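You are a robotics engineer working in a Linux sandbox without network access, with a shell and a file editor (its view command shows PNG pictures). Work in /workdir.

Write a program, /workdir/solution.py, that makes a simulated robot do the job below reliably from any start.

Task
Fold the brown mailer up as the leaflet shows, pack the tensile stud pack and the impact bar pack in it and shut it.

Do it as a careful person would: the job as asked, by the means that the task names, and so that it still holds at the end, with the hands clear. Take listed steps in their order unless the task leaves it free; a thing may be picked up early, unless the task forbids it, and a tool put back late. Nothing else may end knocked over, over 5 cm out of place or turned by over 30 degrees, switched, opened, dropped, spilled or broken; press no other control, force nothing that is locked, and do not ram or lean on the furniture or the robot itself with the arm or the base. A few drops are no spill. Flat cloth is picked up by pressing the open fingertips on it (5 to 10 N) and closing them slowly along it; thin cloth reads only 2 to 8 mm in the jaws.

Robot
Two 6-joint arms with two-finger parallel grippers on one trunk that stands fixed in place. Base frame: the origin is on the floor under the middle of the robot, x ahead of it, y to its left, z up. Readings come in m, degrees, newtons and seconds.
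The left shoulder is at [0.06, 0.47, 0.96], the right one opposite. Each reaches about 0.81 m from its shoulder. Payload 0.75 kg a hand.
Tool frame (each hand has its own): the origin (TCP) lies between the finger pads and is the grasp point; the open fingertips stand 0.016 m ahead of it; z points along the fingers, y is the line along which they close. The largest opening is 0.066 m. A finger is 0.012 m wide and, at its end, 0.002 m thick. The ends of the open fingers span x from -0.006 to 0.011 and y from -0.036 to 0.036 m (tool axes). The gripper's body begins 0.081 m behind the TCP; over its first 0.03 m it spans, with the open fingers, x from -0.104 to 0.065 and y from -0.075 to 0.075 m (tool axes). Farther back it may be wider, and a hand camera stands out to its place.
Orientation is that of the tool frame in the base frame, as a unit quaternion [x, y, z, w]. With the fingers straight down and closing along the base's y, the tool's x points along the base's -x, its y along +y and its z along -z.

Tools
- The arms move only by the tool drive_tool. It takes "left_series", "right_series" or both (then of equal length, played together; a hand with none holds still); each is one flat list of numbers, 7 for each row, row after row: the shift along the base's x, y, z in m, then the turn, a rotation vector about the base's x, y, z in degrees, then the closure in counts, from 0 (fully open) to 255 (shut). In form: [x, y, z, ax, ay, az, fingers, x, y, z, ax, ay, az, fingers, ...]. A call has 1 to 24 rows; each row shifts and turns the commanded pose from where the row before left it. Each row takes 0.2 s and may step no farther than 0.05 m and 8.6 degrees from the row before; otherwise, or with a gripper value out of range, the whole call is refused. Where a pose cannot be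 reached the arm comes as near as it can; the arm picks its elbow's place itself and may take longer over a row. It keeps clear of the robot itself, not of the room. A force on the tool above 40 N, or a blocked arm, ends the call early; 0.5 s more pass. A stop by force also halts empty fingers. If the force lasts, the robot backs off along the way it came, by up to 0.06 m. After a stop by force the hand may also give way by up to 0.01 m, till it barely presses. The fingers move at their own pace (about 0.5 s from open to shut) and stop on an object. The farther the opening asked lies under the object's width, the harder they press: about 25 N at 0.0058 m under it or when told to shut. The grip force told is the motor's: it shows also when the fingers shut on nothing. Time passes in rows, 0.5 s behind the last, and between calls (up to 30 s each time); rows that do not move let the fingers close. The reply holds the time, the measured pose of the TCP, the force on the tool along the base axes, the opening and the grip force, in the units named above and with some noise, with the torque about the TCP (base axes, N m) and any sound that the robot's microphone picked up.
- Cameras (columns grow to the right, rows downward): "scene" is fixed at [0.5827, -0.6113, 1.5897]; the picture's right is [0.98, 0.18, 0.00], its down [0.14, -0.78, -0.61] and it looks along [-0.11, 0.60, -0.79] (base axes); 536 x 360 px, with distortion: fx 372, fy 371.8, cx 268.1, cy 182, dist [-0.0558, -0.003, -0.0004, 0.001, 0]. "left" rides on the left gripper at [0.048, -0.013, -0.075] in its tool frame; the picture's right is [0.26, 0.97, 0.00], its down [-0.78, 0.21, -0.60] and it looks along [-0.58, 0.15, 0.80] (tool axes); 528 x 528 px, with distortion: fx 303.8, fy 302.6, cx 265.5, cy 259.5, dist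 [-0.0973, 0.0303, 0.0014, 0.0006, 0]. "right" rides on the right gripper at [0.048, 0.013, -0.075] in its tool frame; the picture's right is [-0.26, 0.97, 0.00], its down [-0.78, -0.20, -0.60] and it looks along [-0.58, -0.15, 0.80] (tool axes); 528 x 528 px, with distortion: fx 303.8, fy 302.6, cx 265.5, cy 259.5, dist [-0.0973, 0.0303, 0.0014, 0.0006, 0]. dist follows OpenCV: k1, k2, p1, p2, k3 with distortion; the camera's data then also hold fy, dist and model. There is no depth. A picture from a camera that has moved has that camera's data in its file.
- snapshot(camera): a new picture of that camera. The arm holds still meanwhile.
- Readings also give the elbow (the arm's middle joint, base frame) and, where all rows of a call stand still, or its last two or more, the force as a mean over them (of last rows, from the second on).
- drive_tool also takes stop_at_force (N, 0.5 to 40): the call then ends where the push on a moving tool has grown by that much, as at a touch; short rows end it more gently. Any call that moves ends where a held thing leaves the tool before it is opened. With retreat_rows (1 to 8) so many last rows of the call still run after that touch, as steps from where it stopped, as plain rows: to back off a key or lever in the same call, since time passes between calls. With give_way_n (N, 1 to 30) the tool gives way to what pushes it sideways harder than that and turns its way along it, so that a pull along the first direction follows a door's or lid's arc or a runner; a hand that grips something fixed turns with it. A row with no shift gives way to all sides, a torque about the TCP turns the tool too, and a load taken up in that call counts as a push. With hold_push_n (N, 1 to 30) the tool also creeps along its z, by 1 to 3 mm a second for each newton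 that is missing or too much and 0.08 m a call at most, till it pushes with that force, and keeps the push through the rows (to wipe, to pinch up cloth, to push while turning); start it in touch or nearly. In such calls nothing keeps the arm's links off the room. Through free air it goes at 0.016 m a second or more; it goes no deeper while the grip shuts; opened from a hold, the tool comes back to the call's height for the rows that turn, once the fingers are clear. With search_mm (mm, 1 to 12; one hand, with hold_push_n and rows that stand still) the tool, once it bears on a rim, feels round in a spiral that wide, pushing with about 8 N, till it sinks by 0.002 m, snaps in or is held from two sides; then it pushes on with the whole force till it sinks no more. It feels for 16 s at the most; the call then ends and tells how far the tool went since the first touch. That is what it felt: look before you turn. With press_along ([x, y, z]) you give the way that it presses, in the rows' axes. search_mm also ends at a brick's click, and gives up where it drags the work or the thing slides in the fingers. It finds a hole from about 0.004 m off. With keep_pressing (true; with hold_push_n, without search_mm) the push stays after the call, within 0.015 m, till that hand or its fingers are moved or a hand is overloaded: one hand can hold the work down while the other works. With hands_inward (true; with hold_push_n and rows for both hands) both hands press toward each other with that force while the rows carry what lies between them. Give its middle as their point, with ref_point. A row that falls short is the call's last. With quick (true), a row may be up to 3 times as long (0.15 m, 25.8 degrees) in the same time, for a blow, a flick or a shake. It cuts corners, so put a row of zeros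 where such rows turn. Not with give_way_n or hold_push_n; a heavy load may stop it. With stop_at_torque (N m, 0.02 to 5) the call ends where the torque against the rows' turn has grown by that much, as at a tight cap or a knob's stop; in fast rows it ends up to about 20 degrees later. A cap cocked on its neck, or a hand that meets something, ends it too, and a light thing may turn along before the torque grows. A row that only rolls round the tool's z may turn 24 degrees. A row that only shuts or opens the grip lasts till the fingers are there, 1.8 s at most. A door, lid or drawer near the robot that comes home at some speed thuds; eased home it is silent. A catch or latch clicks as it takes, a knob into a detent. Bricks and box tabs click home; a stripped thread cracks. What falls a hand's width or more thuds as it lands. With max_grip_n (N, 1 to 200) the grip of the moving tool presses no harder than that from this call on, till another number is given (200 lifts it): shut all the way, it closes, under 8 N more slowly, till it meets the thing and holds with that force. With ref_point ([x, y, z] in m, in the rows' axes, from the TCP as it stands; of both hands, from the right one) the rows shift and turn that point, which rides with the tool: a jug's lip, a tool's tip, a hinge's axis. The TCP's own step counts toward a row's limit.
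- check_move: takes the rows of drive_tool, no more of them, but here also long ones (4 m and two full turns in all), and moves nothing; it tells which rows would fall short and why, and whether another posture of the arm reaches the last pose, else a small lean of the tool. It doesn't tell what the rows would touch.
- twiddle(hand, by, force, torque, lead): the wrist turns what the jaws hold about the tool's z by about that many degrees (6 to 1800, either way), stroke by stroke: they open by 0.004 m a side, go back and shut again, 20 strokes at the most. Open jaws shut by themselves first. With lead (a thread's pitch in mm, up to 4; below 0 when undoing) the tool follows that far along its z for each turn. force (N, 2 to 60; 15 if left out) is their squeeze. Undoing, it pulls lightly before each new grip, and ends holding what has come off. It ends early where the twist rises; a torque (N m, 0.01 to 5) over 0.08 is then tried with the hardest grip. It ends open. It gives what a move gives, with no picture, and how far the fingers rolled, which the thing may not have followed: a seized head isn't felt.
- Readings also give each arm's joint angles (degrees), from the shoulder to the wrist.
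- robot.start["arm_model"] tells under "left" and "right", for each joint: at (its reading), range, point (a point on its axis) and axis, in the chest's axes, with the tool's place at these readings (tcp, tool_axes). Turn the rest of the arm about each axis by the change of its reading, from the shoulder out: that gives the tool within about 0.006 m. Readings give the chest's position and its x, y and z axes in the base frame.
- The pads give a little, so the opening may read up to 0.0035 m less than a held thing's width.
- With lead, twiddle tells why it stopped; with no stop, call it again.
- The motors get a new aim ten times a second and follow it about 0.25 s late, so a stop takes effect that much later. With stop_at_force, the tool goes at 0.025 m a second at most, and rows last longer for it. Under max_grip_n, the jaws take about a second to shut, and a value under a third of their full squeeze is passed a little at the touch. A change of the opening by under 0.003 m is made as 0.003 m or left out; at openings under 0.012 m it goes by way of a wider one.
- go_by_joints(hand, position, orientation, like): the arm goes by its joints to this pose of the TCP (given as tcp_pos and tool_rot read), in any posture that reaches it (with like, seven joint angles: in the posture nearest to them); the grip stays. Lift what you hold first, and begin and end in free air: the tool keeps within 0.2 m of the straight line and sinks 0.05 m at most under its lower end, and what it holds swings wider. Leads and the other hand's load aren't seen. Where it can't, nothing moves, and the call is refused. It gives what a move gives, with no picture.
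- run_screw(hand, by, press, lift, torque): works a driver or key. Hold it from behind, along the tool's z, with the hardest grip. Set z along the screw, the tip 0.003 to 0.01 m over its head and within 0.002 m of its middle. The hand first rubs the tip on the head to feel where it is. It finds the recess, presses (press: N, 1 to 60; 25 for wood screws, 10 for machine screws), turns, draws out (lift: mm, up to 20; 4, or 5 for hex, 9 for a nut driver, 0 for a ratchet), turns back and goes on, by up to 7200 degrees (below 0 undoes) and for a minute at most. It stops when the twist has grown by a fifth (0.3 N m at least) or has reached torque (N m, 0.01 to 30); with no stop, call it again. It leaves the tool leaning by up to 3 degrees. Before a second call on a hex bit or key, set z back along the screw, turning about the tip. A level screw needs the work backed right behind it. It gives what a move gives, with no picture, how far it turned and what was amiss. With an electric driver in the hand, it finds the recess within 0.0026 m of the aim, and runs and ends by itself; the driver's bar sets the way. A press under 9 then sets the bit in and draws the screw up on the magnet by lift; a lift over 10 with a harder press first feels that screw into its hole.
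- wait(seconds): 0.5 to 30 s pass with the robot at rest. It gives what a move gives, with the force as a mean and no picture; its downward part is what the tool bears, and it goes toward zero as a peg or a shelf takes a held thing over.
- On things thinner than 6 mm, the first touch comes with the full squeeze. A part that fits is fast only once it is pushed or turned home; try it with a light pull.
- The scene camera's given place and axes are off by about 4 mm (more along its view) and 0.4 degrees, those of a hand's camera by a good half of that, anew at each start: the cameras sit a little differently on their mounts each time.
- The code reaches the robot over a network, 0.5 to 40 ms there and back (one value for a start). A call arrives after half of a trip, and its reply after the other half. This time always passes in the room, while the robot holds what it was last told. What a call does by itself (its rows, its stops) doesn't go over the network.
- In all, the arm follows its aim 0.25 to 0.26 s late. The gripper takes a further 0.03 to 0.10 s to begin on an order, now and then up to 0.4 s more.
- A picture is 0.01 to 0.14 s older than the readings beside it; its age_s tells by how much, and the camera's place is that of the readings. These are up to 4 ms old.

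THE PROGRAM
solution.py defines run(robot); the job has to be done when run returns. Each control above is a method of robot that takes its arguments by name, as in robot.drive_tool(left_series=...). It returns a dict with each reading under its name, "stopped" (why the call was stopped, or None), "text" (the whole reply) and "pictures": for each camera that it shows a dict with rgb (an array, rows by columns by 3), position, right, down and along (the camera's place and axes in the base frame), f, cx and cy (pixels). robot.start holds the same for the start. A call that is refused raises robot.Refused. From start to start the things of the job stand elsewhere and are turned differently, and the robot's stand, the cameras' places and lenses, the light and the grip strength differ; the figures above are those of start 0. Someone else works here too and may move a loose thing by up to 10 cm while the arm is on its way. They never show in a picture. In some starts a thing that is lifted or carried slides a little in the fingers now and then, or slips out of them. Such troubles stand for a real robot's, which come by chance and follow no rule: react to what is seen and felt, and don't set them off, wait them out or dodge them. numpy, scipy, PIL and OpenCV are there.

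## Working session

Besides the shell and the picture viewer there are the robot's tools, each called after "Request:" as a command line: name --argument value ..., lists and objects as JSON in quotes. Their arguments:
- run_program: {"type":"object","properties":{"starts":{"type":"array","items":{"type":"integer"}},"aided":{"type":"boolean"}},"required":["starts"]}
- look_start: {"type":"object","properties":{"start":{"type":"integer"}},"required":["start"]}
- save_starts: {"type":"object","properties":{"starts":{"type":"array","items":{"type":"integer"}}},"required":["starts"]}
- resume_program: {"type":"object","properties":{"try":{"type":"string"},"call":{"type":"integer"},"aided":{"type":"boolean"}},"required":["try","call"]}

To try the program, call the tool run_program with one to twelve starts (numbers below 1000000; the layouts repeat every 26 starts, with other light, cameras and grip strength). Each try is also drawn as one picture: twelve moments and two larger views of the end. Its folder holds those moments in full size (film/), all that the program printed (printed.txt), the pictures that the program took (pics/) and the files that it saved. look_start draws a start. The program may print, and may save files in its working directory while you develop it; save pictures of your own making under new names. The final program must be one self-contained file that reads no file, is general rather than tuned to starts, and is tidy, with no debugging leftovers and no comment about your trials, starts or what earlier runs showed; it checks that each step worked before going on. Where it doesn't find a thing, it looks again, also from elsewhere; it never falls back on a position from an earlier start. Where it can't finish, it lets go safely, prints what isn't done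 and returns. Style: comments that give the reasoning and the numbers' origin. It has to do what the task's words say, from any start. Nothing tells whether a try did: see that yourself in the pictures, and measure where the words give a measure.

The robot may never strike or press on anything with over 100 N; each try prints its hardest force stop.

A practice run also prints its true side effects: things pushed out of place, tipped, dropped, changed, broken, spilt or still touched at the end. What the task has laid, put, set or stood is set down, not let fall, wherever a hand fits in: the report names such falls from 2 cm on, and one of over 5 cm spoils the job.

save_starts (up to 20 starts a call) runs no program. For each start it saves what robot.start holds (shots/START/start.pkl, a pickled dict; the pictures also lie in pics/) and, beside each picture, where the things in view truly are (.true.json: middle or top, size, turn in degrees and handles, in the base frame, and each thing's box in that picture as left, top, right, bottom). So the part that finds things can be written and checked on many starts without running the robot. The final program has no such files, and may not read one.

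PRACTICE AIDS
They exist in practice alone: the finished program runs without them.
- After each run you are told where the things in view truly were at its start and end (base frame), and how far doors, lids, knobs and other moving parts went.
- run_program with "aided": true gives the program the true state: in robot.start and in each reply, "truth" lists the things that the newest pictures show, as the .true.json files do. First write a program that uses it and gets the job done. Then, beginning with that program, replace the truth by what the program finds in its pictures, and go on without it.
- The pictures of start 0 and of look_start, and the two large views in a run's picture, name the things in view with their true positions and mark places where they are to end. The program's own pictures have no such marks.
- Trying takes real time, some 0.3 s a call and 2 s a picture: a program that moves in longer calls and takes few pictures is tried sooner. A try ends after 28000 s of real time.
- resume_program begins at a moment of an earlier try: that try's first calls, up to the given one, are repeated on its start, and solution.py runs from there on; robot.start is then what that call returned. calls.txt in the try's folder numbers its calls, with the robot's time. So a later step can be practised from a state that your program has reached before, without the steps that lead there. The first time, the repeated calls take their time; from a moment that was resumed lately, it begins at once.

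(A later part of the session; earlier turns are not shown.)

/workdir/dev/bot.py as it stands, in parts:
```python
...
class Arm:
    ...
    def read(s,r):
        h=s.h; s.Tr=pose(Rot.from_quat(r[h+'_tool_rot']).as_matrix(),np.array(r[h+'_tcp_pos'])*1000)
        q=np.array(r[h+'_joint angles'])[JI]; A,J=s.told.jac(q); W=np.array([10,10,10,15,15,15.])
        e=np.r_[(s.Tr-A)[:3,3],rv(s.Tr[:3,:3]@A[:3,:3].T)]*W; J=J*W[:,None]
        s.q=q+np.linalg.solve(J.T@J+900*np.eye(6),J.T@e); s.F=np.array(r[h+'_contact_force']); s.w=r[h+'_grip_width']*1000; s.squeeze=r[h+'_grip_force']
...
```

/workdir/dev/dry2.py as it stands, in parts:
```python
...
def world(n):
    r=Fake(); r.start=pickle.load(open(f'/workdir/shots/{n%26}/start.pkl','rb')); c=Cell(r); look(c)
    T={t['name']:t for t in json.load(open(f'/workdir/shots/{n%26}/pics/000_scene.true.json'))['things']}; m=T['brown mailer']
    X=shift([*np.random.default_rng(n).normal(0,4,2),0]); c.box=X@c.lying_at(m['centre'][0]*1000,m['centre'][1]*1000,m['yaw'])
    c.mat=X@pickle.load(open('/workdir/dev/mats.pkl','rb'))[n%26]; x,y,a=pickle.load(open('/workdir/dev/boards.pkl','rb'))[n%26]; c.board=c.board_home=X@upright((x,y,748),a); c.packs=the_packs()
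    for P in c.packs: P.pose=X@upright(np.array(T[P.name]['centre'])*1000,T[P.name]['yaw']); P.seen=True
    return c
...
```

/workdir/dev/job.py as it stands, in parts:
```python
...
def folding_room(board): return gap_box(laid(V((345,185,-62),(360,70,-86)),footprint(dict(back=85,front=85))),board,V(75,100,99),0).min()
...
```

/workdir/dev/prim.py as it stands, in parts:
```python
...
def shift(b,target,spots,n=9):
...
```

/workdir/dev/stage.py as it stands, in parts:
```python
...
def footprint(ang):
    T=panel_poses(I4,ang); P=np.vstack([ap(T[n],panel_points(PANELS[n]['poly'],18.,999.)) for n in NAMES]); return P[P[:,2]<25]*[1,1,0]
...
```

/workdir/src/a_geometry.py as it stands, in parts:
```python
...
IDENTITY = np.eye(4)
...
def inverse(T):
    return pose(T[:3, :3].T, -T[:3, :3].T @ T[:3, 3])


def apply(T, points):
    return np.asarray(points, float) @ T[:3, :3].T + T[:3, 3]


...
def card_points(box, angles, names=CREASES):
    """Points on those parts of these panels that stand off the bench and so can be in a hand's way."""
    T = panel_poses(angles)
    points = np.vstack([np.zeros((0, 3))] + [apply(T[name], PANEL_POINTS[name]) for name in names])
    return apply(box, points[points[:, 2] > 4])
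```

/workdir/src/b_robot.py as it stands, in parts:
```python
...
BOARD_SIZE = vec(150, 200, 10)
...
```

```bash
cd /workdir && sed -n '/MARK pack the tensile/,/MARK fold the wings/p' runs/115_start198/log.txt | grep -v "share" | cut -c1-170 | head -70; sed -n '/MARK shut the lid/,$p' runs/115_start198/log.txt | grep -v "share\|travel" | cut -c1-200; sed -n '/MARK fold the wings/,/MARK lower/p' runs/115_start199/log.txt | grep "look\|====" | grep -v travel | cut -c1-200
```

```text
MARK pack the tensile stud pack call 653 t 1190
===== pack the tensile stud pack call 653 t 1190
654 travel:1048<go_to_lookout:1471<look:1514 l [-199.9   -4.9  217.8] e[ 1.2 -0.1 -0.7] F[-2.3 -1.8  2.1] w66
  look 657 box [369.9  54.2 -86.4] front=88 back=88 lid=-21 lfe=90 lbe=90 low=89 lwt=80 liw=99 lw=-13 rfe=90 rbe=90 row=90 rwt=81 riw=99
658 travel:1048<view_pack:2702<see_pack:2726 r [237.6 160.3 109.2] e[0.1 0.7 1.1] F[ 0.2 -0.6 -0.1] w66
  see ten [ 562. -140.  757.] -140 in box [206. 179.  15.] mat [ 445. -111.   16.] board [546. -75. 140.] None
661 travel:1048<view_pack:2702<see_pack:2726 r [323.  137.4 105. ] e[ 0.7 -0.4  0.8] F[ 0.3 -1.1  0.6] w66
  see imp [ 533. -244.  747.] 60 in box [308. 143.   5.] mat [ 498. -205.    6.] board [546. -78. 140.] None
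move in ten 29 [365.  54. 752.] -86
664 travel:1048<arrive:1065<carry:2839 r [234.3 159.7  89.3] e[16.3 -3.5  2.5] F[-2.4 -1.   2. ] w66
665 travel:1048<arrive:1065<carry:2839 r [216.7 163.9  86. ] e[-1.3  0.7 -0.8] F[-1.9  3.7 -2.5] w66
666 arrive:1067<carry:2839<fetch:3206 r [211.1 172.4  44.6] e[ 0.1 -0.3  1.3] F[-1.3  2.4 -2.2] w66
667 settle:1059<arrive:1068<carry:2839 r [210.8 172.5  43.2] e[-0.3 -0.2 -0.1] F[ 0.7 -1.1  1.1] w66
  at hand True [ 0.2 -0.  -1.3 -0.1  0.3 -0. ]
669 carry:2848<fetch:3206<action:3601 r [206.7 176.9  15.4] e[ 0.1 -2.2  1.1] F[ 1.5 -2.3  2.1] w66
670 settle:1059<carry:2849<fetch:3206 r [207.3 178.2  14.2] e[ 0.7 -0.9 -0.2] F[ 1.  -1.7  2.2] w66
671 grip:1080<pinch:1084<carry:2861 r [206.3 179.2  13.7] e[-0.2  0.1 -0.7] F[ 0.3 -0.3  0.8] w42
672 carry:2867<fetch:3206<action:3601 r [207.  177.5  35.2] e[ 0.4 -1.6 -4.2] F[-0.2  0.5  1.7] w42
  at hand True [ 1.   0.3 -0.9 -0.1 -0.1 -0.1]
  !! 674 stopped in row 13 (right hand): the held thing left the tool; the commanded pose is now the measured one
674 carry:2869<fetch:3206<action:3601 r [189.2  44.5  80.9] e[189.2  49.5  -4.1] F[  4.9 -78.3 -13.2] w0
675 grip:1080<carry:2882<fetch:3206 r [189.2  44.4  80.9] e[-0.  -0.1 -0. ] F[-0.  0.  0.] w0
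FAILED 675 stopped in row 13 (right hand): the held thing left the tool ['action:3601', 'fetch:3206', 'carry:2869', 'move:1015', 'move:674', 'drive:603', 'after_stop:626'
676 free:3480<let_go:3487<let_go:3598 l [-198.3   -4.4  219.6] e[ 0.1 -1.1  0.7] F[ 1.4  1.6 -2. ] w66
677 leave:1075<free:3483<let_go:3487 l [-248.6    3.2  271. ] e[-3.1 -6.1  1.9] F[ 3.7  2.7 -4.1] w66
678 free:3480<let_go:3487<let_go:3598 r [190.2  43.5  79.6] e[ 0.9 -0.9 -1.3] F[-0.9  1.2  0.5] w0
679 grip:1080<release:1090<free:3482 r [190.3  43.6  79.6] e[ 1.  -0.8 -1.3] F[-0.9  1.2  0.5] w12
680 leave:1075<free:3483<let_go:3487 r [208.1  43.3 146.6] e[ 0.6  0.7 -1.8] F[-1.9  2.1 -1.3] w12
682 travel:1048<go_to_lookout:1471<look:1514 l [-200.8   -4.9  219.3] e[ 0.3 -0.   0.8] F[ 0.8  0.6 -1.8] w66
684 travel:1048<go_to_lookout:1471<look:1514 r [201.9 -29.3 214.2] e[0.9 1.  1.1] F[-1.4  0.6 -2.3] w66
  look 688 box [369.9  54.5 -86.3] front=89 back=88 lid=-21 lfe=90 lbe=90 low=89 lwt=80 liw=99 lw=-13 rfe=90 rbe=90 row=90 rwt=81 riw=99
===== pack the tensile stud pack call 688 t 1234
689 travel:1048<go_to_lookout:1471<look:1514 l [-201.2   -5.2  216.7] e[-0.1 -0.4 -1.8] F[-1.7 -0.5  3.8] w66
  look 692 box [370.   54.2 -86.4] front=88 back=88 lid=-21 lfe=90 lbe=90 low=89 lwt=80 liw=99 lw=-12 rfe=90 rbe=90 row=90 rwt=81 riw=99
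693 travel:1048<view_pack:2702<see_pack:2726 r [200.4  37.9 107.1] e[-1.6 -1.2 -1.9] F[0.3 0.4 0.7] w66
  see ten [ 440. -144.  747.] -109 in box [202.  58.   5.] mat [ 362. -198.    7.] board [545. -75. 140.] None
696 travel:1048<view_pack:2702<see_pack:2726 r [300.6 125.  108.9] e[0.2 0.7 0.8] F[-0.6  1.2 -1.6] w66
  see imp [ 533. -244.  747.] 60 in box [308. 144.   5.] mat [ 498. -205.    6.] board [545. -76. 140.] None
move in ten 38 [365.  54. 752.] -86
699 travel:1048<arrive:1065<carry:2839 r [269.7  81.   85.3] e[49.6 30.3  8.1] F[ -35.6   34.7 -174.1] w66
700 travel:1048<arrive:1065<carry:2839 r [230.1  55.   77.8] e[10.1  4.3  0.7] F[-17.7  21.9  -4.6] w66
701 travel:1048<arrive:1065<carry:2839 r [221.9  50.1  78.2] e[ 1.8 -0.6  1. ] F[ 0.1 -0.8 -0.7] w66
702 arrive:1067<carry:2839<fetch:3206 r [209.1  55.   33.2] e[-0.1 -0.1 -0.5] F[ 0.3 -0.3 -0.4] w66
  at hand True [-0.6  0.6  3.7  4.3 -0.8  0.5]
704 grip:1080<carry:2847<fetch:3206 r [208.6  55.9  32.7] e[-0.7  0.7 -1. ] F[ 0.3 -0.3 -0.5] w52
705 carry:2848<fetch:3206<action:3601 r [202.7  57.7   4.8] e[1.3 0.1 0.1] F[ 0.3 -0.9  0. ] w52
706 settle:1059<carry:2849<fetch:3206 r [202.4  57.9   4.9] e[1.  0.4 0.1] F[-1.3  1.3 -0.5] w52
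707 grip:1080<pinch:1084<carry:2861 r [200.4  57.8   4.8] e[-1.   0.3  0.1] F[-0.2  0.6  0.6] w42
708 carry:2867<fetch:3206<action:3601 r [200.3  56.3  26.6] e[-1.1 -1.3 -3.2] F[ 1.  -0.5  3.1] w42
  at hand True [-0.2  1.5  2.  -1.8 -1.   0.2]
710 carry:2869<fetch:3206<action:3601 r [-2.6 -8.3 82.6] e[-2.6 -3.3 -2.4] F[-0.5  1.5  4.1] w42
711 settle:1059<carry:2870<fetch:3206 r [ 1.1 -1.6 84. ] e[ 1.1  3.4 -1. ] F[-1.8  0.4 -2.2] w42
712 settle:1059<carry:2870<fetch:3206 r [ 0.8 -5.  85.7] e[ 0.8 -0.   0.7] F[ 1.5 -1.1  0.7] w42
  at hand True [ 0.3 -2.1 -0.4  7.5  2.  -0.2]
716 carry:2877<fetch:3206<action:3601 r [-1.7 -5.4 17.8] e[ 0.1 -0.4  0.3] F[ 0.7 -0.4  0.4] w42
717 carry:2880<fetch:3206<action:3601 r [-2.7 -5.2 13.2] e[-0.9 -0.2  3.7] F[-0.9  0.8 -1.2] w42
718 grip:1080<release:1090<carry:2890 r [-1.5 -5.8 12.8] e[ 0.3 -0.8  3.3] F[-3.2  2.2 -2.4] w49
719 carry:2891<fetch:3206<action:3601 r [-4.2 -4.1 40.8] e[-2.4  0.9  7.3] F[ 0.4 -0.2 -2.4] w49
720 carry:2892<fetch:3206<action:3601 r [  1.7  -4.8 104.8] e[3.4 0.2 1.3] F[ 4.2 -3.4  1. ] w49
721 travel:1048<view_pack:2702<see_pack:2726 r [ -2.7  -8.7 123.1] e[1.  2.2 8.4] F[-2.5  1.1 -5.1] w66
  see ten [365.  54. 752.] -86 in box [-0. -5. 10.] mat [ 168. -111.   11.] board [545. -76. 140.] None
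724 travel:1048<arrive:1065<push_to_back:3167 r [  3.2 -27.8  93.3] e[3.5 6.6 3.3] F[ 63.8 -43.   69.1] w44
725 travel:1048<arrive:1065<push_to_back:3167 r [  7.5 -32.8  87.8] e[ 7.9  1.6 -2.2] F[-17.4   8.4  23.8] w44
726 travel:1048<arrive:1065<push_to_back:3167 r [  3.8 -37.6  84.4] e[ 4.1 -3.2 -5.6] F[-1.1  0.9 -0.3] w44
729 push_to_back:3169<fetch:3193<action:3601 r [  1.1 -36.6   9.6] e[1.4 0.9 0.6] F[ 2.3 -1.6  3.4] w44
730 settle:1059<push_to_back:3170<fetch:3193 r [ -0.9 -38.3   7.7] e[-0.5 -0.7 -1.3] F[-0.6  0.5 -1.7] w44
731 settle:1059<push_to_back:3170<fetch:3193 r [ -0.6 -38.3   8.5] e[-0.2 -0.7 -0.5] F[ 1.4 -0.6  2.5] w44
732 push_to_back:3171<fetch:3193<action:3601 r [-2.2  7.9 11. ] e[-1.9 -3.2  2. ] F[ 0.4  0.6 -0.8] w44
733 push_to_back:3172<fetch:3193<action:3601 r [-1.  -6.5 88.9] e[-0.6 -1.9 -1.1] F[-0.8  1.2 -1.9] w44
734 travel:1048<view_pack:2702<see_pack:2726 r [  2.2   2.3 103. ] e[0.2 1.2 0.1] F[ 2.8 -2.4  2.5] w66
MARK shut the lid call 869 t 1571
===== shut the lid call 869 t 1571
871 arrive:1067<press_lid_home:3422<action:3601 l [ -0.5 -34.1  74.5] e[-0.5  0.   1.3] F[ 0.7  0.3 -1.2] w0
872 settle:1059<arrive:1068<press_lid_home:3422 l [ -0.  -34.7  73.8] e[-0.  -0.6  0.6] F[ 0.1  0.2 -0.5] w0
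875 press_lid_home:3424<action:3601 l [ -2.  -35.8  57. ] e[-2.  -1.6 -0.9] F[ 1.8  1.3 -4.3] w0
876 press_lid_home:3425<action:3601 l [ -2.  -35.8  56.9] e[ 0.  -0.  -0.1] F[-1.7 -0.8 -6. ] w0
878 leave:1075<press_lid_home:3429<action:3601 l [ -0.6 -35.8 127.7] e[ 1.4 -0.1  0.7] F[ 2.3  1.5 -3.5] w0
  look 884 box [371.4  52.  -84.8] front=89 back=89 lid=88 tuck=89 lfe=90 lbe=90 low=89 lwt=80 liw=99 lw=88 rfe=90 rbe=90 row=90 rwt=81 riw=99 rw=88
===== shut the lid call 884 t 1616
886 arrive:1067<press_lid_home:3422<action:3601 l [ -0.2 -32.8  78. ] e[-0.2 -1.1 -0.1] F[0.2 0.4 0.3] w0
889 press_lid_home:3424<action:3601 l [ -2.1 -34.9  57.2] e[-2.1 -2.2 -3.1] F[ 0.5  0.5 -1.7] w0
890 press_lid_home:3425<action:3601 l [ -2.1 -34.9  57.2] e[-0.  -0.1  0. ] F[ 0.6  0.3 -8.9] w0
892 leave:1075<press_lid_home:3429<action:3601 l [ -0.9 -36.4 128.7] e[ 1.1 -1.5  1.6] F[ 1.1  1.  -2.3] w0
  look 898 box [371.   52.2 -84.8] front=89 back=90 lid=92 tuck=89 lfe=90 lbe=90 low=89 lwt=80 liw=99 lw=88 rfe=90 rbe=90 row=90 rwt=81 riw=99 rw=88
DONE shut the lid
===== fold the wings in call 706 t 1317
  look 712 box [378.   64.7 -87.2] front=90 back=88 lid=-20 lfe=90 lbe=90 low=88 lwt=80 liw=99 rfe=90 rbe=90 row=90 rwt=81 riw=99
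  look 750 box [378.4  63.5 -87.7] front=89 back=91 lid=49 lfe=90 lbe=90 low=88 lwt=80 liw=99 lw=60 rfe=90 rbe=90 row=90 rwt=81 riw=99 rw=90
===== fold the wings in call 750 t 1434
  look 756 box [378.3  63.6 -87.6] front=90 back=91 lid=49 lfe=90 lbe=90 low=88 lwt=80 liw=99 lw=60 rfe=90 rbe=90 row=90 rwt=81 riw=99 rw=89
  look 793 box [376.1  65.2 -91.3] front=90 back=91 lid=50 lfe=90 lbe=90 low=88 lwt=80 liw=99 lw=90 rfe=90 rbe=90 row=90 rwt=81 riw=99 rw=89
```

View /workdir/runs/115_start198/film.png

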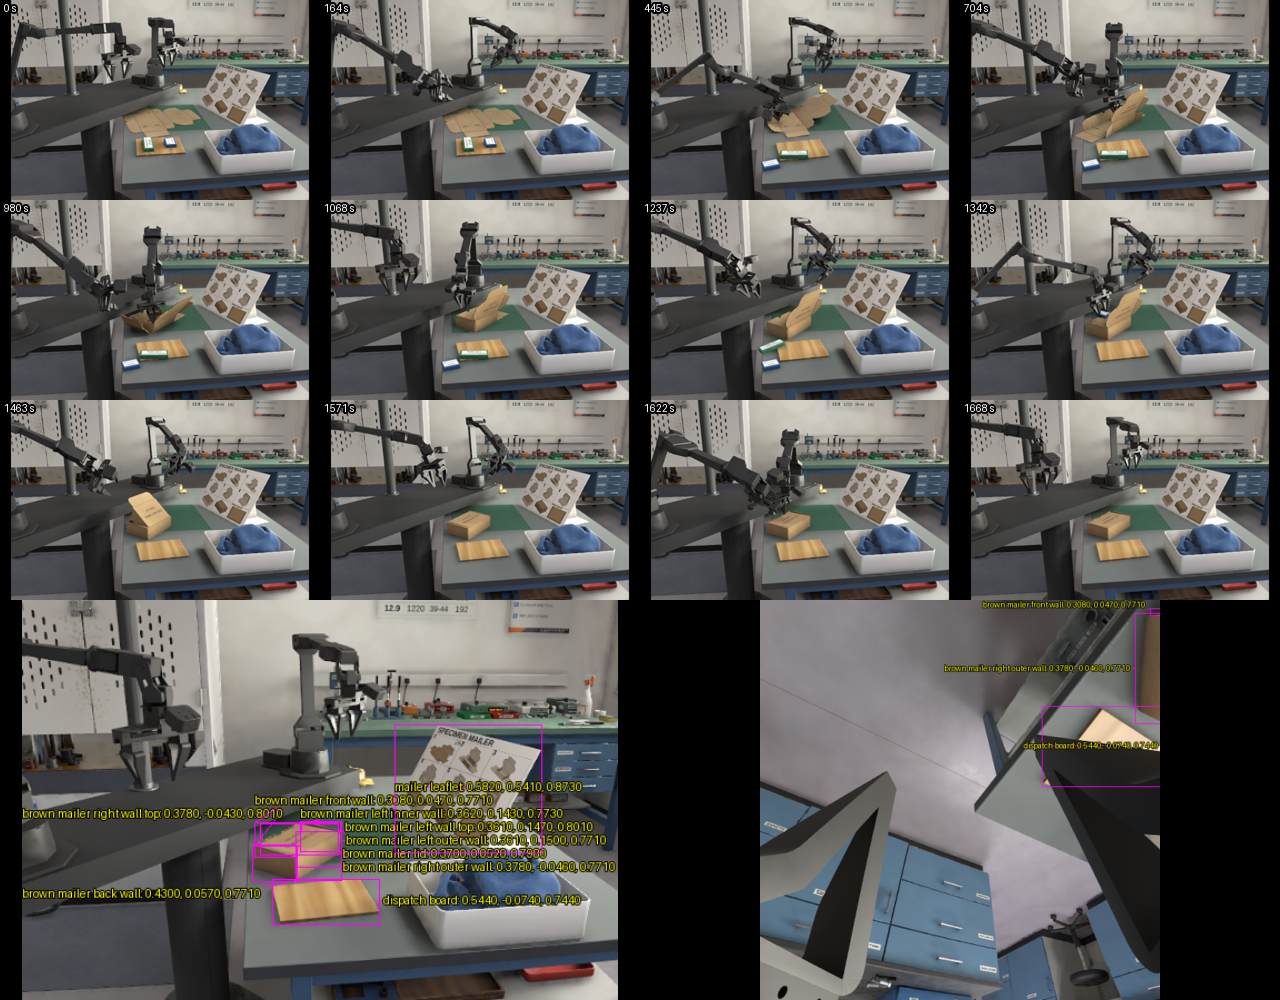

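```bash
cd /workdir && cat src/i_closing.py; sed -n 1,70p src/a_geometry.py
```

```text
# ----------------------------------------------------------------------------------------------------------------------
# Leaflet, steps 6 and 7: the wings and the tuck flap go in, and the lid is shut
# ----------------------------------------------------------------------------------------------------------------------

def wing_way(cell, side, lid):
    """A hand takes a wing, sets the lid upright by it, bends it in and leads it down inside the side wall."""
    wing = cell.angles[side.wing]
    grasps = [((side.sign * (87 + out), LID_Y + up), (-side.sign * sin(g), -cos(g)),
               ((g - 12) / 15) ** 2 + ((out - 32) / 5) ** 2)
              for out, up in ((28, 83), (33, 81), (38, 79)) for g in range(0, 50, 5)]
    angles = ((lid, wing), ((lid - 2) / 2, wing), (-2, wing), (-2, 15), (-2, 30), (-1, 45), (0, 60), (0, 75), (2, 93),
              (14, 93), (26, 92), (38, 91), (48, 91))
    states = [({'lid': a, **dict.fromkeys(WINGS, b)}, None) for a, b in angles]
    away = (0, ZERO), (28, ZERO), (32, side.out * 35 + EZ * 10), (32, side.out * 45 + EZ * 60)
    return pinch_way(cell, side.wing, grasps, states, away)


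def lid_way(cell, x, height, angles, force=3):
    """Shut fingers push the lid through these angles, `height` from its crease."""
    def at(angle, gap=0, **options):
        point, normal = outer_face(cell.angles_with({'lid': angle}), 'lid', x, LID_Y + height, gap)
        return Waypoint(point, normal=normal, angles={'lid': angle}, force=normal * force * (gap == 0),
                        cost=(1 - ANY_TURN[:, :, 2] @ normal) * 6, **options)

    return [at(angles[0], 12, back=50), at(angles[0], 12)] + [at(angle, touch=('lid', 'tuck')) for angle in angles]


def set_lid(hand, route, first, springs_to):
    """Pushes the lid down along the route from its station `first` on, lets the crease set, and backs off."""
    hand.follow(route[first:], 40, hold=2)
    hand.cell.wait(25)
    hand.cell.angles['lid'] = springs_to
    hand.follow(route[-2:0:-1], loaded=False)
    hand.leave()


def fold_wings(cell):
    """The wings spring back, so both go in together, and one is still held while the lid is pushed down on them."""
    def let_go(hand, side):
        hand.release()
        clear = hand.aim - hand.R[:, 2] * 30
        hand.move(*[hand.pose_at(clear + side.out * out + EZ * up) for out, up in ((0, 0), (35, 10), (45, 70))],
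                  speed=60, free=True)

    look(cell)
    left, right = Hand(cell, 'left'), Hand(cell, 'right')
    routes = {'left': left.plan(wing_way(cell, LEFT, cell.angles['lid']), rigid=True, avoid=()),
              'right': right.plan(wing_way(cell, RIGHT, -2), rigid=True, avoid=())}
    close_in(left, routes['left'], 'right')
    left.follow(routes['left'][3:6], 40)
    cell.angles['lid'] = -2
    right.arrive(routes['right'][:3])
    right.pinch()
    cell.move({hand: [Goal(station.pose) for station in route[6:16]] for hand, route in routes.items()}, 40, 25)
    cell.angles.update(dict.fromkeys(WINGS, 90), lid=46)
    cell.wait(10)
    let_go(left, LEFT)
    route = left.plan(lid_way(cell, -10, 75, (47, 54, 61, 68)))
    left.arrive(route[:2])
    left.follow(route[2:3], 25, hold=2)
    let_go(right, RIGHT)
    set_lid(left, route, 3, 52)
    look(cell, {'lid': (-10, 75), 'tuck': (-14, 14), **dict.fromkeys(WINGS, (0, 96, 4))})


def lower_lid(cell):
    hand = Hand(cell, 'left')
    route = hand.plan(lid_way(cell, -10, 75, np.linspace(cell.angles['lid'], 72, 4)))
    hand.arrive(route[:2])
    glance(cell, 'right')
    set_lid(hand, route, 2, 50)
    look(cell, dict(lid=(20, 75), tuck=(-14, 14)))


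def backstop_way():
    """Shut fingers stand behind the back wall; it is their flank that touches its upper edge."""
    turns, height = turns_within(46), 40
    corners, edges = turns @ TIP_CORNERS.T, turns @ FINGER_EDGES.T
    rise = WALL_HEIGHT - height - corners[:, 2]
    ahead = (corners[:, 1] + np.minimum(0, edges[:, 1] * rise / np.maximum(edges[:, 2], .2))).min(1)
    points = vec(-5, BASE_Y + SKIN, height) - np.outer(ahead, EY)
    return [Waypoint(points + offset, turns, cost=((ahead + 10) / 5) ** 2, touch=touch)
            for offset, touch in (((0, 14, 60), ()), ((0, 12, 0), ()), ((0, -2.5, 0), ('back', 'lid')))]


def crease_tuck_way(cell):
    """The right hand takes the tuck flap from the side and bends it square. A low lid is raised for that."""
    lid, tuck = cell.angles['lid'], cell.angles['tuck']
    raised, after = (lid, lid) if lid < 56 else (36, 50)
    grasps = [((67, TUCK_Y + out), (-cos(g), -sin(g)), ((out - 27) / 5) ** 2 + (g / 20) ** 2)
              for out in (23, 27, 31) for g in range(-15, 36, 5)]
    angles = [*np.linspace((lid, tuck), (raised, 92), 7), ((raised + min(lid, 50)) / 2, 74), (after, 56)]
    away = (0, ZERO), (28, ZERO), (45, EZ * 10), (45, vec(0, -10, 60))
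    return pinch_way(cell, 'tuck', grasps, [(dict(lid=a, tuck=b), None) for a, b in angles], away, opening=22)


def corner_way(cell):
    """Open jaws lie across the lid's front crease: one finger bends the tuck flap in while the other lowers the lid.
    The flap passes inside the front wall only if it is bent beyond 103 degrees when the lid is at about 63."""
    lid, tuck, opening = cell.angles['lid'], cell.angles['tuck'], 42
    choices = [(lean, flip) for lean in range(0, 41, 5) for flip in (1, -1)]

    def at(lid_now, tuck_now, lid_gap, tuck_gap=0, back=0):
        angles = dict(lid=lid_now, tuck=tuck_now)
        on_tuck, bending = outer_face(cell.angles_with(angles), 'tuck', 0, TUCK_Y + 28, tuck_gap)
        on_lid, lowering = outer_face(cell.angles_with(angles), 'lid', 0, TUCK_Y, lid_gap)
        drop, rearward = (on_tuck - on_lid) @ lowering, np.cross(EX, lowering)
        across = (np.sqrt(opening ** 2 - drop ** 2) * rearward * np.sign(rearward[1]) - drop * lowering) / opening
        along = np.cross(EX, across)
        along *= np.sign(along @ lowering)
        turns = [frame(along * cos(lean) - EX * sin(lean), across * flip) for lean, flip in choices]
        tips = [(9.5 * (R[:, 0] @ along > 0) if lean else TIP[0], -flip * opening / 2, TIP[2])
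                for R, (lean, flip) in zip(turns, choices)]
        force = (bending * np.interp(tuck_now - tuck, (0, 45), (0, 4))
                 + lowering * np.interp(lid_now - lid, (3, 15), (0, 3)))
        return Waypoint(on_tuck, turns, opening, tips, cost=[(lean / 25) ** 2 for lean, _ in choices], angles=angles,
                        ignore=('lid', 'tuck'), back=back, force=force)

    way = [at(lid, tuck, 10, 8, 50), at(lid, tuck, 10, 8), at(lid, tuck + 10, 8), at(lid + 1, (tuck + 104) / 2 + 5, 6),
           at(lid + 2, 104, 4), at(lid + 2, 118, 2)]
    lowering = (58, 119), (62, 119), (66, 117), (70, 112), (73, 108), (74, 105)
    return way + [at(max(lid_now, lid + 3), tuck_now, 0) for lid_now, tuck_now in lowering]


def tuck_in(cell):
    """The left hand keeps the mailer from sliding away while the right one bends the flap and leads it in."""
    left, right = Hand(cell, 'left'), Hand(cell, 'right')
    ahead, creasing = copy.copy(cell), []
    if cell.angles['tuck'] < 35 or cell.angles['lid'] >= 56:
        creasing = right.plan(crease_tuck_way(cell), rigid=True, avoid=())
        ahead.angles = cell.angles_with(creasing[-1].angles)
    later = Hand(ahead, 'right').plan(corner_way(ahead), rigid=True, avoid=())
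    stop = left.plan(backstop_way(), rigid=True, avoid=right.room_for(creasing + later))
    left.arrive(stop[:2])
    glance(cell, 'right')
    left.follow(stop[2:], 20, hold=1)
    cell.holder = 'left', 0
    if creasing:
        right.arrive(creasing[:3])
        right.pinch()
        right.follow(creasing[4:10])
        cell.wait(10)
        right.follow(creasing[10:12])
        right.release()
        cell.angles = ahead.angles
        right.follow(creasing[13:], 60, free=True)
        left.follow(stop[1:2], free=True)
        look(cell, dict(lid=(30, 70), tuck=(0, 80)), ['right'])
        left.follow(stop[2:], 20, hold=1)
    route = right.plan(corner_way(cell), rigid=True)
    right.arrive(route[:2])
    box, seat, load = cell.box, left.point[1], ZERO
    for station in route[2:]:
        cell.box = box
        cell.box = box @ shift(EY * max(left.point[1] - seat, 0))  # the mailer slides as far as the backstop gives
        load = right.trace([station], 10, 30, load)
    cell.wait(10)
    # The lower finger lets the flap spring against the inside of the front wall, and goes down outside that wall
    # while the upper one takes the lid on: from there the flap can't get out again.
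    clear = right.aim + (0, -18, 1)
    right.move(Goal(right.pose_at(clear), -EZ * 3), Goal(right.pose_at(clear + (0, -2, -18)), -EZ * 4),
               speed=25, hold=1)
    cell.wait(15)
    cell.angles.update(lid=80, tuck=95)
    right.leave()
    left.leave()
    look(cell, dict(lid=(40, 94), tuck=(20, 116, 3)))


def press_lid_home(cell):
    hand = Hand(cell, 'left')
    route = hand.plan(lid_way(cell, 0, 95, np.linspace(cell.angles['lid'], 91, 3), 4))
    hand.arrive(route[:2])
    glance(cell, 'right')
    hand.follow(route[2:], 25, hold=2)
    hand.to(hand.point, -EZ * 8, hold=3)
    cell.wait(25)
    cell.angles.update(lid=91, tuck=89)
    cell.lid_pressed = True
    hand.leave()
    look(cell, dict(lid=(60, 96, 1)))


"""Folds a roll-end mailer, packs two specimen packs into it and shuts it.

The job in outline:
  1. Both hand cameras look at the flat blank from many postures, which calibrates the arms against it.
  2. The packs are brought to where the right hand can take them later.
  3. The mailer is folded in the leaflet's order: front and back wall, ears, double side walls. Flat card can't be
     pinched, so each flap is first pried up by friction on its edge while the other hand holds the base down. Card
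     springs back, so each crease is folded well past its place and held there.
  4. The packs are set down in the box, the wings and the tuck flap go in, and the lid is pressed home.

A model of the mailer (its pose and the angle of each crease) is fitted to new pictures after every step. A step
counts as done only when that fit says so, and is repeated otherwise.

Units are mm, degrees and newtons. Poses are 4 x 4 matrices in the robot's base frame. The "box frame" lies in the
middle of the mailer's base panel, with x to its right, y towards its lid and z up.
"""
import copy
import re
from collections import namedtuple
from contextlib import suppress
from functools import partial

import cv2
import numpy as np
from numpy.linalg import norm
from scipy import ndimage
from scipy.optimize import least_squares
from scipy.spatial.transform import Rotation


class Setback(Exception):
    """A move was stopped, or a check failed."""


class NoRoom(Setback):
    """A move couldn't be planned, so it wasn't begun."""


def need(condition, reason, failure=Setback):
    if not condition:
        raise failure(reason)


def attempt(action, *args, **options):
    """Runs an action that may fail without harm, and tells whether it went through."""
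    try:
        action(*args, **options)
    except Setback:
        return False
    return True


def repeat_until(done, action, tries, reason):
    for _ in range(tries):
        if done():
            return
        action()
    need(done(), reason)


# ----------------------------------------------------------------------------------------------------------------------
# Geometry
# ----------------------------------------------------------------------------------------------------------------------

EX, EY, EZ = np.eye(3)
ZERO = np.zeros(3)
LEVEL = EX + EY  # a factor that drops a vector's height
IDENTITY = np.eye(4)
```

```bash
cd /workdir && for d in runs/11[1-5]*; do [ -f $d/log.txt ] && grep -H "^FAILED" $d/log.txt | sed 's/runs\///; s/\/log.txt:FAILED//' | cut -c1-150; done | awk '{k=$1 $3 $4 $5 $6 $7; if(!(k in s)){s[k]=1; print}}'
```

```text
111_start162 136 the tensile stud pack is not where it was seen ['action:3484', 'fetch:3099', 'carry:2781']
111_start162 220 stopped in row 2 (left hand): the force on the tool passed its limit at 40 N (the readings are from after the stop) ['action:3484', '
111_start162 295 the front wall stays flat ['action:3484', 'loosen_front:2066', 'repeat_until:54', 'need:37']
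111_start162 849 stopped in row 2 (right hand): the force on the tool passed its limit at 40 N (the readings are from after the stop) ['action:3484', 
111_start164 650 stopped in row 5 (right hand): the held thing left the tool ['action:3484', 'fetch:3099', 'carry:2814', 'move:1005', 'move:666', 'dri
111_start164 706 the impact bar pack was not found ['action:3484', 'fetch:3081', 'see_pack:3466', 'see_pack:2693']
111_start165 631 the right arm cannot reach there ['action:3484', 'fold_wings:3196', 'move:660', 'row_to_pose:460', 'need:37']
111_start165 650 the mailer has moved ['position:2567', 'tow_mailer:2536', 'close_in:2547', 'glance:1522', 'need:37']
111_start165 784 a row fell short: the arm would meet the robot's body ['action:3484', 'tuck_in:3280', 'arrive:1055', 'travel:1038', 'drive:595', 'aft
112_start166 248 the lid stays flat ['action:3542', 'raise_back:1987', 'repeat_until:54', 'need:37']
112_start166 592 a row fell short: the arm would meet the robot's body ['action:3542', 'fold_ears:2142', 'arrive:1057', 'follow:1012', 'move:1005', 'm
112_start167 643 the impact bar pack is not where it was seen ['action:3542', 'fetch:3149', 'carry:2817']
112_start174 223 the front wall stays flat ['action:3542', 'loosen_front:2085', 'repeat_until:54', 'need:37']
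112_start174 402 there is no room for the left hand ['action:3542', 'raise_back:1975', 'plan:1001', 'need:37']
113_start181 225 the right arm cannot reach there ['action:3554', 'fetch:3155', 'push_along:2913', 'follow:1012', 'move:1005', 'move:660', 'row_to_pos
113_start182 409 a row fell short: the arm would meet the robot's body ['action:3554', 'fold_ears:2154', 'arrive:1058', 'settle:1049', 'drive:595', 'a
113_start186 488 a row fell short: the arm would meet the robot's body ['action:3554', 'fold_ears:2154', 'arrive:1058', 'settle:1049', 'drive:595', 'a
113_start186 503 there is no room to take hold of the mailer ['position:2601', 'tow_mailer:2568', 'need:37']
113_start188 137 the tensile stud pack is not where it was seen ['action:3554', 'fetch:3161', 'carry:2829']
113_start188 747 a row fell short: the arm would meet the robot's body ['action:3554', 'tuck_in:3343', 'arrive:1055', 'travel:1038', 'drive:595', 'aft
115_start198 675 stopped in row 13 (right hand): the held thing left the tool ['action:3601', 'fetch:3206', 'carry:2869', 'move:1015', 'move:674', 'dr
115_start200 448 there is no room at the front wall ['action:3601', 'raise_front:2114', 'need:41']
```

```bash
cd /workdir && cat src/e_looking.py
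```

```text
# ----------------------------------------------------------------------------------------------------------------------
# Looking at the mailer
# ----------------------------------------------------------------------------------------------------------------------

VIEW_TURNS = downward_turns(66, 11, 30)
STILL = .5  # seconds for the arm to come to rest, since a picture is older than its readings
GOOD_FIT = .68  # of the silhouette; the right pose and creases mostly meet over 0.8 of it


def view_poses(cell, hand, target, distances, clearance):
    """Tool poses that show the target in the upper part of the picture, beyond the fingers; with joints and cost."""
    mount = cell.arms[hand].camera_mount
    T = np.concatenate([Waypoint(target, VIEW_TURNS, tip=apply(mount, unit((0, -.3, 1)) * d)).T for d in distances])
    T = T[T[:, 2, 3] > cell.box[2, 3] + clearance]
    found, q, kept = margins(cell, hand, T, OPEN, card_points(cell.box, cell.angles), rank=np.zeros(len(T)))
    found['body'] = np.minimum(found['body'], found['finger']) - 20  # the card may not be quite where it is thought
    return T[kept], q, penalty(found)


def doubt_after(cell, camera, focus):
    """How uncertain a view would leave the mailer's pose and the creases in focus."""
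    seen = sights(Mailer(cell.box, cell.angles), camera)
    if seen is None:
        return 99.
    J = seen.jacobian[:, [0, 1, 5] + [6 + CREASES.index(name) for name in focus]]
    information = (J.T * np.where(seen.silhouette, 1, .2) / 9) @ J + np.eye(J.shape[1]) / 25
    good_enough, weight = np.r_[.3, .3, .05, [.5] * len(focus)], np.r_[1, 1, 1, [3] * len(focus)]
    return np.log1p(np.diag(np.linalg.inv(information)) / good_enough) @ weight


def go_to_lookout(cell, hand, focus):
    """Of a dozen handy views from the hand's own side, takes the one that tells most."""
    arm = cell.arms[hand]
    T, q, cost = view_poses(cell, hand, apply(cell.box, (0, 25, 35)), (300, 370), 110)
    cost += norm((T - PARK[hand])[:, :3, 3], axis=1) / 40 + (abs(q - arm.q_goal) * (1, 1, 1, 1, 1, .7)).max(1) / 50
    eyes, rank, options = (T @ arm.camera_mount)[:, :3, 3], cost.copy(), []
    for _ in range(12):
        i = rank.argmin()
        options.append((cost[i] + doubt_after(cell, cell.hand_camera(hand, T[i]), focus), i))
        rank[norm(eyes - eyes[i], axis=1) < 50] += 3
        rank[i] = np.inf
    Hand(cell, hand).travel(T[min(options)[1]], OPEN)


def track(mailer, cameras, ranges, doubts, either=()):
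    """Fits the mailer: first the panels whose creases are about known, then the others one by one, then all."""
    mailer.unknown = [name for state in either or [ranges] for name in state]
    fit(mailer, cameras, sliding(10, 10 / 3), (9, 6, 4, 3), doubts)
    mailer.unknown = []

    def borne_out(state):
        mailer.angles.update(state)
        return support(mailer, cameras, next(iter(state)), 2.5)

    if either:
        state = max(either, key=borne_out)
        mailer.angles.update(state)
        if state is not either[0]:  # a side wall that has sprung open: its narrow top is too small to be scanned
            outer, _, inner = state
            ranges = {**ranges, **{name: (state[name] - 24, state[name] + 24) for name in (outer, inner)}}
    for name in CREASES:
        if name in ranges:
            scan_crease(mailer, cameras, name, *ranges[name])
    return fit(mailer, cameras, sliding(3, 1), (4, 3, 2, 2), {**doubts, **dict.fromkeys(ranges, 5.)})


def seek_mailer(cell, camera):
    """The mailer where a picture suggests it, up to twice as far from its known place as someone may move it."""
    mailer = Mailer(cell.box, cell.angles)
    search(mailer, camera, places_near(cell.box, 200, 10, 48, 6), 8, 120)
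    search(mailer, camera, places_near(mailer.pose, 16, 4, 8, 2), 6)
    return mailer


def look(cell, ranges=None, hands=HANDS, move=True, slack=0, focus=(), doubts=None, either=()):
    """Brings the mailer's pose and creases up to date from new pictures.

    ranges   the creases that may have changed, each with (lowest, highest[, step]) of its angle
    slack    how far the mailer may have slid, if by more than a few mm
    either   the states that a double wall may be in, the hoped-for one first
    """
    ranges = ranges or {}
    if move:
        for hand in hands:
            go_to_lookout(cell, hand, [*ranges, *focus])
    cell.wait(STILL)
    cameras = [cell.snapshot(name) for name in (*hands, 'scene')]
    locked = [name for side in SIDES if side.hand in cell.latched for name in side.ears + side.walls]
    doubts = {**{name: 2. for name in CREASES if name not in locked}, **(doubts or {})}
    mailer = Mailer(cell.box, cell.angles)
    if slack:
        search(mailer, cameras[-1], places_near(cell.box, slack, 6, slack * .6, 3), 6)
    options = [(track(mailer, cameras, ranges, doubts, either), mailer)]
    if options[0][0] < GOOD_FIT:
        # Someone may have moved the mailer, or a wall that isn't locked yet may have fallen back.
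        moved = seek_mailer(cell, cameras[-1])
        wide = {name: (min(angle, 0) - 24, 100, 3) for name, angle in cell.angles.items()
                if angle > 4 or name in ranges or name == 'lid'}
        wide.update({name: span for name, span in ranges.items() if span[1] > 100})
        for fallen in [Mailer(T, cell.angles) for T in (cell.box, moved.pose) if not cell.latched]:
            options.append((track(fallen, cameras, wide, doubts) - .05, fallen))
        options.append((track(moved, cameras, ranges, doubts, either), moved))
    mailer = max(options, key=lambda option: option[0])[1]
    cell.box, cell.angles = mailer.pose, mailer.angles


def glance(cell, hand):
    """Makes sure, just before a touch, that the mailer still lies where it was seen."""
    def fitted(mailer):
        return fit(mailer, cameras, sliding(4, 1.5), (5, 3, 2), dict.fromkeys(CREASES, 1.)), mailer

    cameras = [cell.snapshot(hand), cell.snapshot('scene')]
    share, mailer = fitted(Mailer(cell.box, cell.angles))
    if share < GOOD_FIT:  # it may only be hidden; or it has slid along some of its edges, which then still fit
        share_elsewhere, elsewhere = fitted(seek_mailer(cell, cameras[-1]))
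        if share_elsewhere > share + .15:
            share, mailer = share_elsewhere, elsewhere
    moved = difference(cell.box, mailer.pose)
    need(mailer.edges_seen < 40 or (share > .3 and norm(moved[:2]) < 5 and abs(moved[5]) < 2.5), 'the mailer has moved')


# ----------------------------------------------------------------------------------------------------------------------
# The first survey. The hands truly are some mm and degrees from their readings, which is too much for 2.8 mm card.
# ----------------------------------------------------------------------------------------------------------------------

BOARD_RISE = 6.6  # from the blank's mid-plane up to the board's top


def board_model(T):
    return Plate(T, BOARD_SIZE, (.6, .4, -1), .16)


def find_blank(cell, camera):
    """Seeks the flat blank wherever both hands could work on it."""
    blank = Mailer(cell.lying_at(330, 100, -45))
    if search(blank, camera, grid((190, 480, 11), (-60, 330, 11), (-130, 50, 4)), 9) < .4:
        return None
    return blank.pose if fit(blank, [camera], sliding(20), (5, 3, 2, 2)) > .4 else None


def find_surroundings(cell, camera):
    """The green mat lies under the blank and gives the bench's edges; the board with the packs lies to its right."""
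    z = cell.box[2, 3]
    mat = Plate(shift(EZ * (z - SKIN)), MAT_SIZE, (-.5, 1, -.5), .12)
    search(mat, camera, places_near(upright(cell.box[:3, 3], -45), 200, 10, 0, 1), 9, 80)  # the bench runs diagonally
    search(mat, camera, places_near(mat.pose, 20, 5, 15, 3), 7, 80)
    fit(mat, [camera], sliding(20), (4, 3, 2))
    board = board_model(shift(EZ * (z + BOARD_RISE)))
    places = grid((270, 490, 8), (-190, 90, 8), (0, 180, 6))
    places[:, :2] = apply(mat.pose, places * LEVEL)[:, :2]
    search(board, camera, places, 8, 60)
    fit(board, [camera], sliding(20), (4, 3, 2))
    cell.mat, cell.board = mat.pose, board.pose


def check_board(cell, camera):
    """The board is loose, so its place is checked whenever a camera has enough of it in view."""
    board = board_model(cell.board)
    share = fit(board, [camera], sliding(8), (12, 8, 5, 3, 2))
    if board.edges_seen < 30:
        return
    for reach, turn in ((36, 8), (120, 36)):
        if share < .85:  # a board that has slid along two of its sides still meets about 0.6 of its outline
            elsewhere = board_model(cell.board)
            if search(elsewhere, camera, places_near(cell.board, reach, 6, turn, 4), 6, 60) > .4:
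                share_there = fit(elsewhere, [camera], sliding(8), (12, 8, 5, 3, 2))
                if share_there > share + .1 and elsewhere.edges_seen >= 30:
                    share, board = share_there, elsewhere
    if share > .7 and np.diag(board.covariance)[:2].max() < 1:
        cell.board = board.pose


def calibration_poses(cell, hand):
    """Nine views of the blank that differ as much as they can in the joints' angles, in a handy order."""
    arm = cell.arms[hand]
    T, q, cost = view_poses(cell, hand, apply(cell.box, (-30 if hand == 'left' else 30, 30, 0)), (200, 260, 320), 65)
    rays = (T @ arm.camera_mount - cell.box)[:, :3, 3]
    # Postures like those of the work, steep enough views, and none from over the trunk's plate.
    cost = (cost + (outside(abs(q[:, 3]), high=100) + outside(q[:, 2], 0, 138) + outside(q[:, 1], -12, 99)) / 3
            + outside(rays[:, 2] / norm(rays, axis=1), .45) * 50 + outside(T[:, 0, 3], PLATE_EDGE + 10) / 5)
    T, q = T[cost < cost.min() + 3], q[cost < cost.min() + 3]
    scaled = q / (25, 20, 25, 40, 30, 80)
    novelty, chosen = norm(scaled - scaled.mean(0), axis=1), []
    while len(chosen) < 9 and novelty.max() > 0:
        i = novelty.argmax()
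        seen, apart = sights(Mailer(cell.box), cell.hand_camera(hand, T[i])), norm(scaled - scaled[i], axis=1)
        if seen and len(seen.pixels) > 130:
            chosen.append(i)
            novelty = np.minimum(novelty, apart)
        else:
            novelty[apart < .4] = 0
    here = arm.q_goal
    while chosen:
        i = chosen.pop(abs(q[chosen] - here).max(1).argmin())
        here = q[i]
        yield T[i]


def sight_blank(camera, box):
    """The blank as it appears to a camera whose aim is known only to about ten degrees; None if it isn't found."""
    turns = grid((-10.5, 11, 1.5), (-10.5, 11, 1.5), (-12, 13, 3))
    R = rot(turns @ camera.pose[:3, :3].T)
    T = poses(R @ box[:3, :3], camera.eye + R @ (box[:3, 3] - camera.eye))
    scores = silhouette_scores(Mailer(box), camera, T, 8, 140)
    for _ in range(4):
        best = scores.argmax()
        blank = Mailer(T[best])
        if fit(blank, [camera], (20, 20, 20, 4, 4, 4), (18, 12, 9, 6, 4, 3, 2, 2)) > .7 and blank.edges_met > 60:
            return blank
        scores[(abs(turns - turns[best]) < (3.1, 3.1, 6.1)).all(1)] = -1
    return None


def gather_views(cell):
    views = []
    for name in HANDS:
        hand = Hand(cell, name)
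        for T in calibration_poses(cell, name):
            if attempt(hand.travel, T, OPEN, 60):
                cell.wait(STILL)
                camera = cell.snapshot(name)
                views.append((camera, sight_blank(camera, cell.box)))
        hand.travel(PARK[name], OPEN, 60)
    return [(camera, blank) for camera, blank in views if blank]


# How far an arm may be off, by the robot's description: six joint offsets, the camera's shift and turn on its mount,
# and the shift and tilt of the arm's stand. Then the same for the blank's x, y, z and yaw.
ARM_DOUBT = vec(1, 1, 1, 3, 3, 3, 2.5, 2.5, 2.5, .25, .25, .25, 4, 4, 3, .35, .35)
BLANK_DOUBT = vec(30, 30, 10, 3)


def calibrate(arms, views, box):
    """Each arm's (joint offsets, camera mount, stand) and the blank's pose that agree best; and each view's misfit."""
    floor = np.diag([.4, .4, .4, .1, .1, .1]) ** 2  # play in the joints, which no picture removes
    weights = [np.linalg.inv(np.linalg.cholesky(blank.covariance[:6, :6] + floor)) for _, blank in views]
    doubt = np.r_[ARM_DOUBT, ARM_DOUBT, BLANK_DOUBT]

    def unpack(x):
        fitted = {hand: (v[:6], pose(rot(v[9:12]), v[6:9]) @ arms[hand].camera_mount,
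                         shift(v[12:15]) @ about(SHOULDER[hand], (*v[15:], 0)))
                  for hand, v in zip(HANDS, np.split(x[:-4], 2))}
        return fitted, pose(rot(EZ * x[-1]) @ box[:3, :3], box[:3, 3] + x[-4:-1])

    def misfits(x):
        fitted, true_box = unpack(x)
        rows = []
        for (camera, blank), weight in zip(views, weights):
            offset, mount, stand = fitted[camera.hand]
            true_camera = stand @ arms[camera.hand].nominal.pose(camera.q + offset) @ mount
            rows.append(weight @ difference(blank.pose, camera.pose @ inverse(true_camera) @ true_box))
        return np.array(rows)

    x = least_squares(lambda x: np.r_[misfits(x).ravel(), x / doubt], 0 * doubt, loss='soft_l1', f_scale=2.).x
    return *unpack(x), norm(misfits(x), axis=1)


def survey(cell):
    """Finds the blank, the mat and the board, and calibrates both arms and the scene camera against the blank."""
    for hand in HANDS:
        cell.anchor(hand)
    for k in range(4):
        # Each further try takes the arms farther out of the scene camera's view.
        cell.move({hand: [Goal(shift((-15 * k, 0, 20 * k)) @ PARK[hand])] for hand in HANDS}, free=True)
        camera = cell.snapshot('scene')
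        box = find_blank(cell, camera)
        if box is None:
            continue
        cell.box = box
        find_surroundings(cell, camera)
        views = gather_views(cell)
        camera, blank = cell.snapshot('scene'), Mailer(box)
        unmoved = fit(blank, [camera], sliding(3, 1), (3, 2)) > .4 and distance(blank.pose, box) < 3
        if unmoved and all(sum(view.hand == hand for view, _ in views) > 5 for hand in HANDS):
            break
    else:
        raise Setback('the flat mailer was not found')
    fitted, box, misfit = calibrate(cell.arms, views, box)
    if misfit.max() > 6:  # standard deviations
        fitted, box, _ = calibrate(cell.arms, [view for view, error in zip(views, misfit) if error < 6], box)
    for hand, arm in cell.arms.items():
        arm.offset, arm.camera_mount, stand = fitted[hand]
        arm.chain = arm.nominal.moved(stand)
    cell.box = box
    fit(blank, [camera], (10, 10, 10, .4, .4, 1), (3, 2, 2))
    cell.scene_correction = box @ inverse(blank.pose)
    camera.pose = cell.scene_correction @ camera.pose
    find_surroundings(cell, camera)
```

```bash
cd /workdir && cat > /tmp/room.py <<'E'
import sys
argv=sys.argv[1:]; sys.argv=sys.argv[:1]
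exec(open('/workdir/dev/dry2.py').read())
for n in range(26):
    c=world(n); r=folding_room(c.board)
    if r<8:
        n_,h=max(((c.board[:3,k]*s,BOARD_SIZE[k]/2) for k in (0,1) for s in (1,-1)),key=lambda x:folding_room(shift(-x[0]*33)@c.board))
        p=c.board[:3,3]+n_*h
        flat=footprint(c.angles)
        print(n,'room',[round(folding_room(shift(-n_*d)@c.board)) for d in (0,10,22,28,33,40)],'push point to blank',round(norm((apply(c.box,card_points(IDENTITY,c.angles))-p)[:,:2],axis=1).min()),'on mat',apply(inverse(c.mat),p).round())
E
OMP_NUM_THREADS=1 python /tmp/room.py
```

```text
Traceback (most recent call last):
  File "/tmp/room.py", line 10, in <module>
    print(n,'room',[round(folding_room(shift(-n_*d)@c.board)) for d in (0,10,22,28,33,40)],'push point to blank',round(norm((apply(c.box,card_points(IDENTITY,c.angles))-p)[:,:2],axis=1).min()),'on mat',apply(inverse(c.mat),p).round())
                                                                                                                       ~~~~~~~~~~~~~~~~~~~~~~~~~~~~~~~~~~~~~~~~~~~~~~~~~~~~~~~~~~~~~~~~~~~~~~^^
ValueError: zero-size array to reduction operation minimum which has no identity
```

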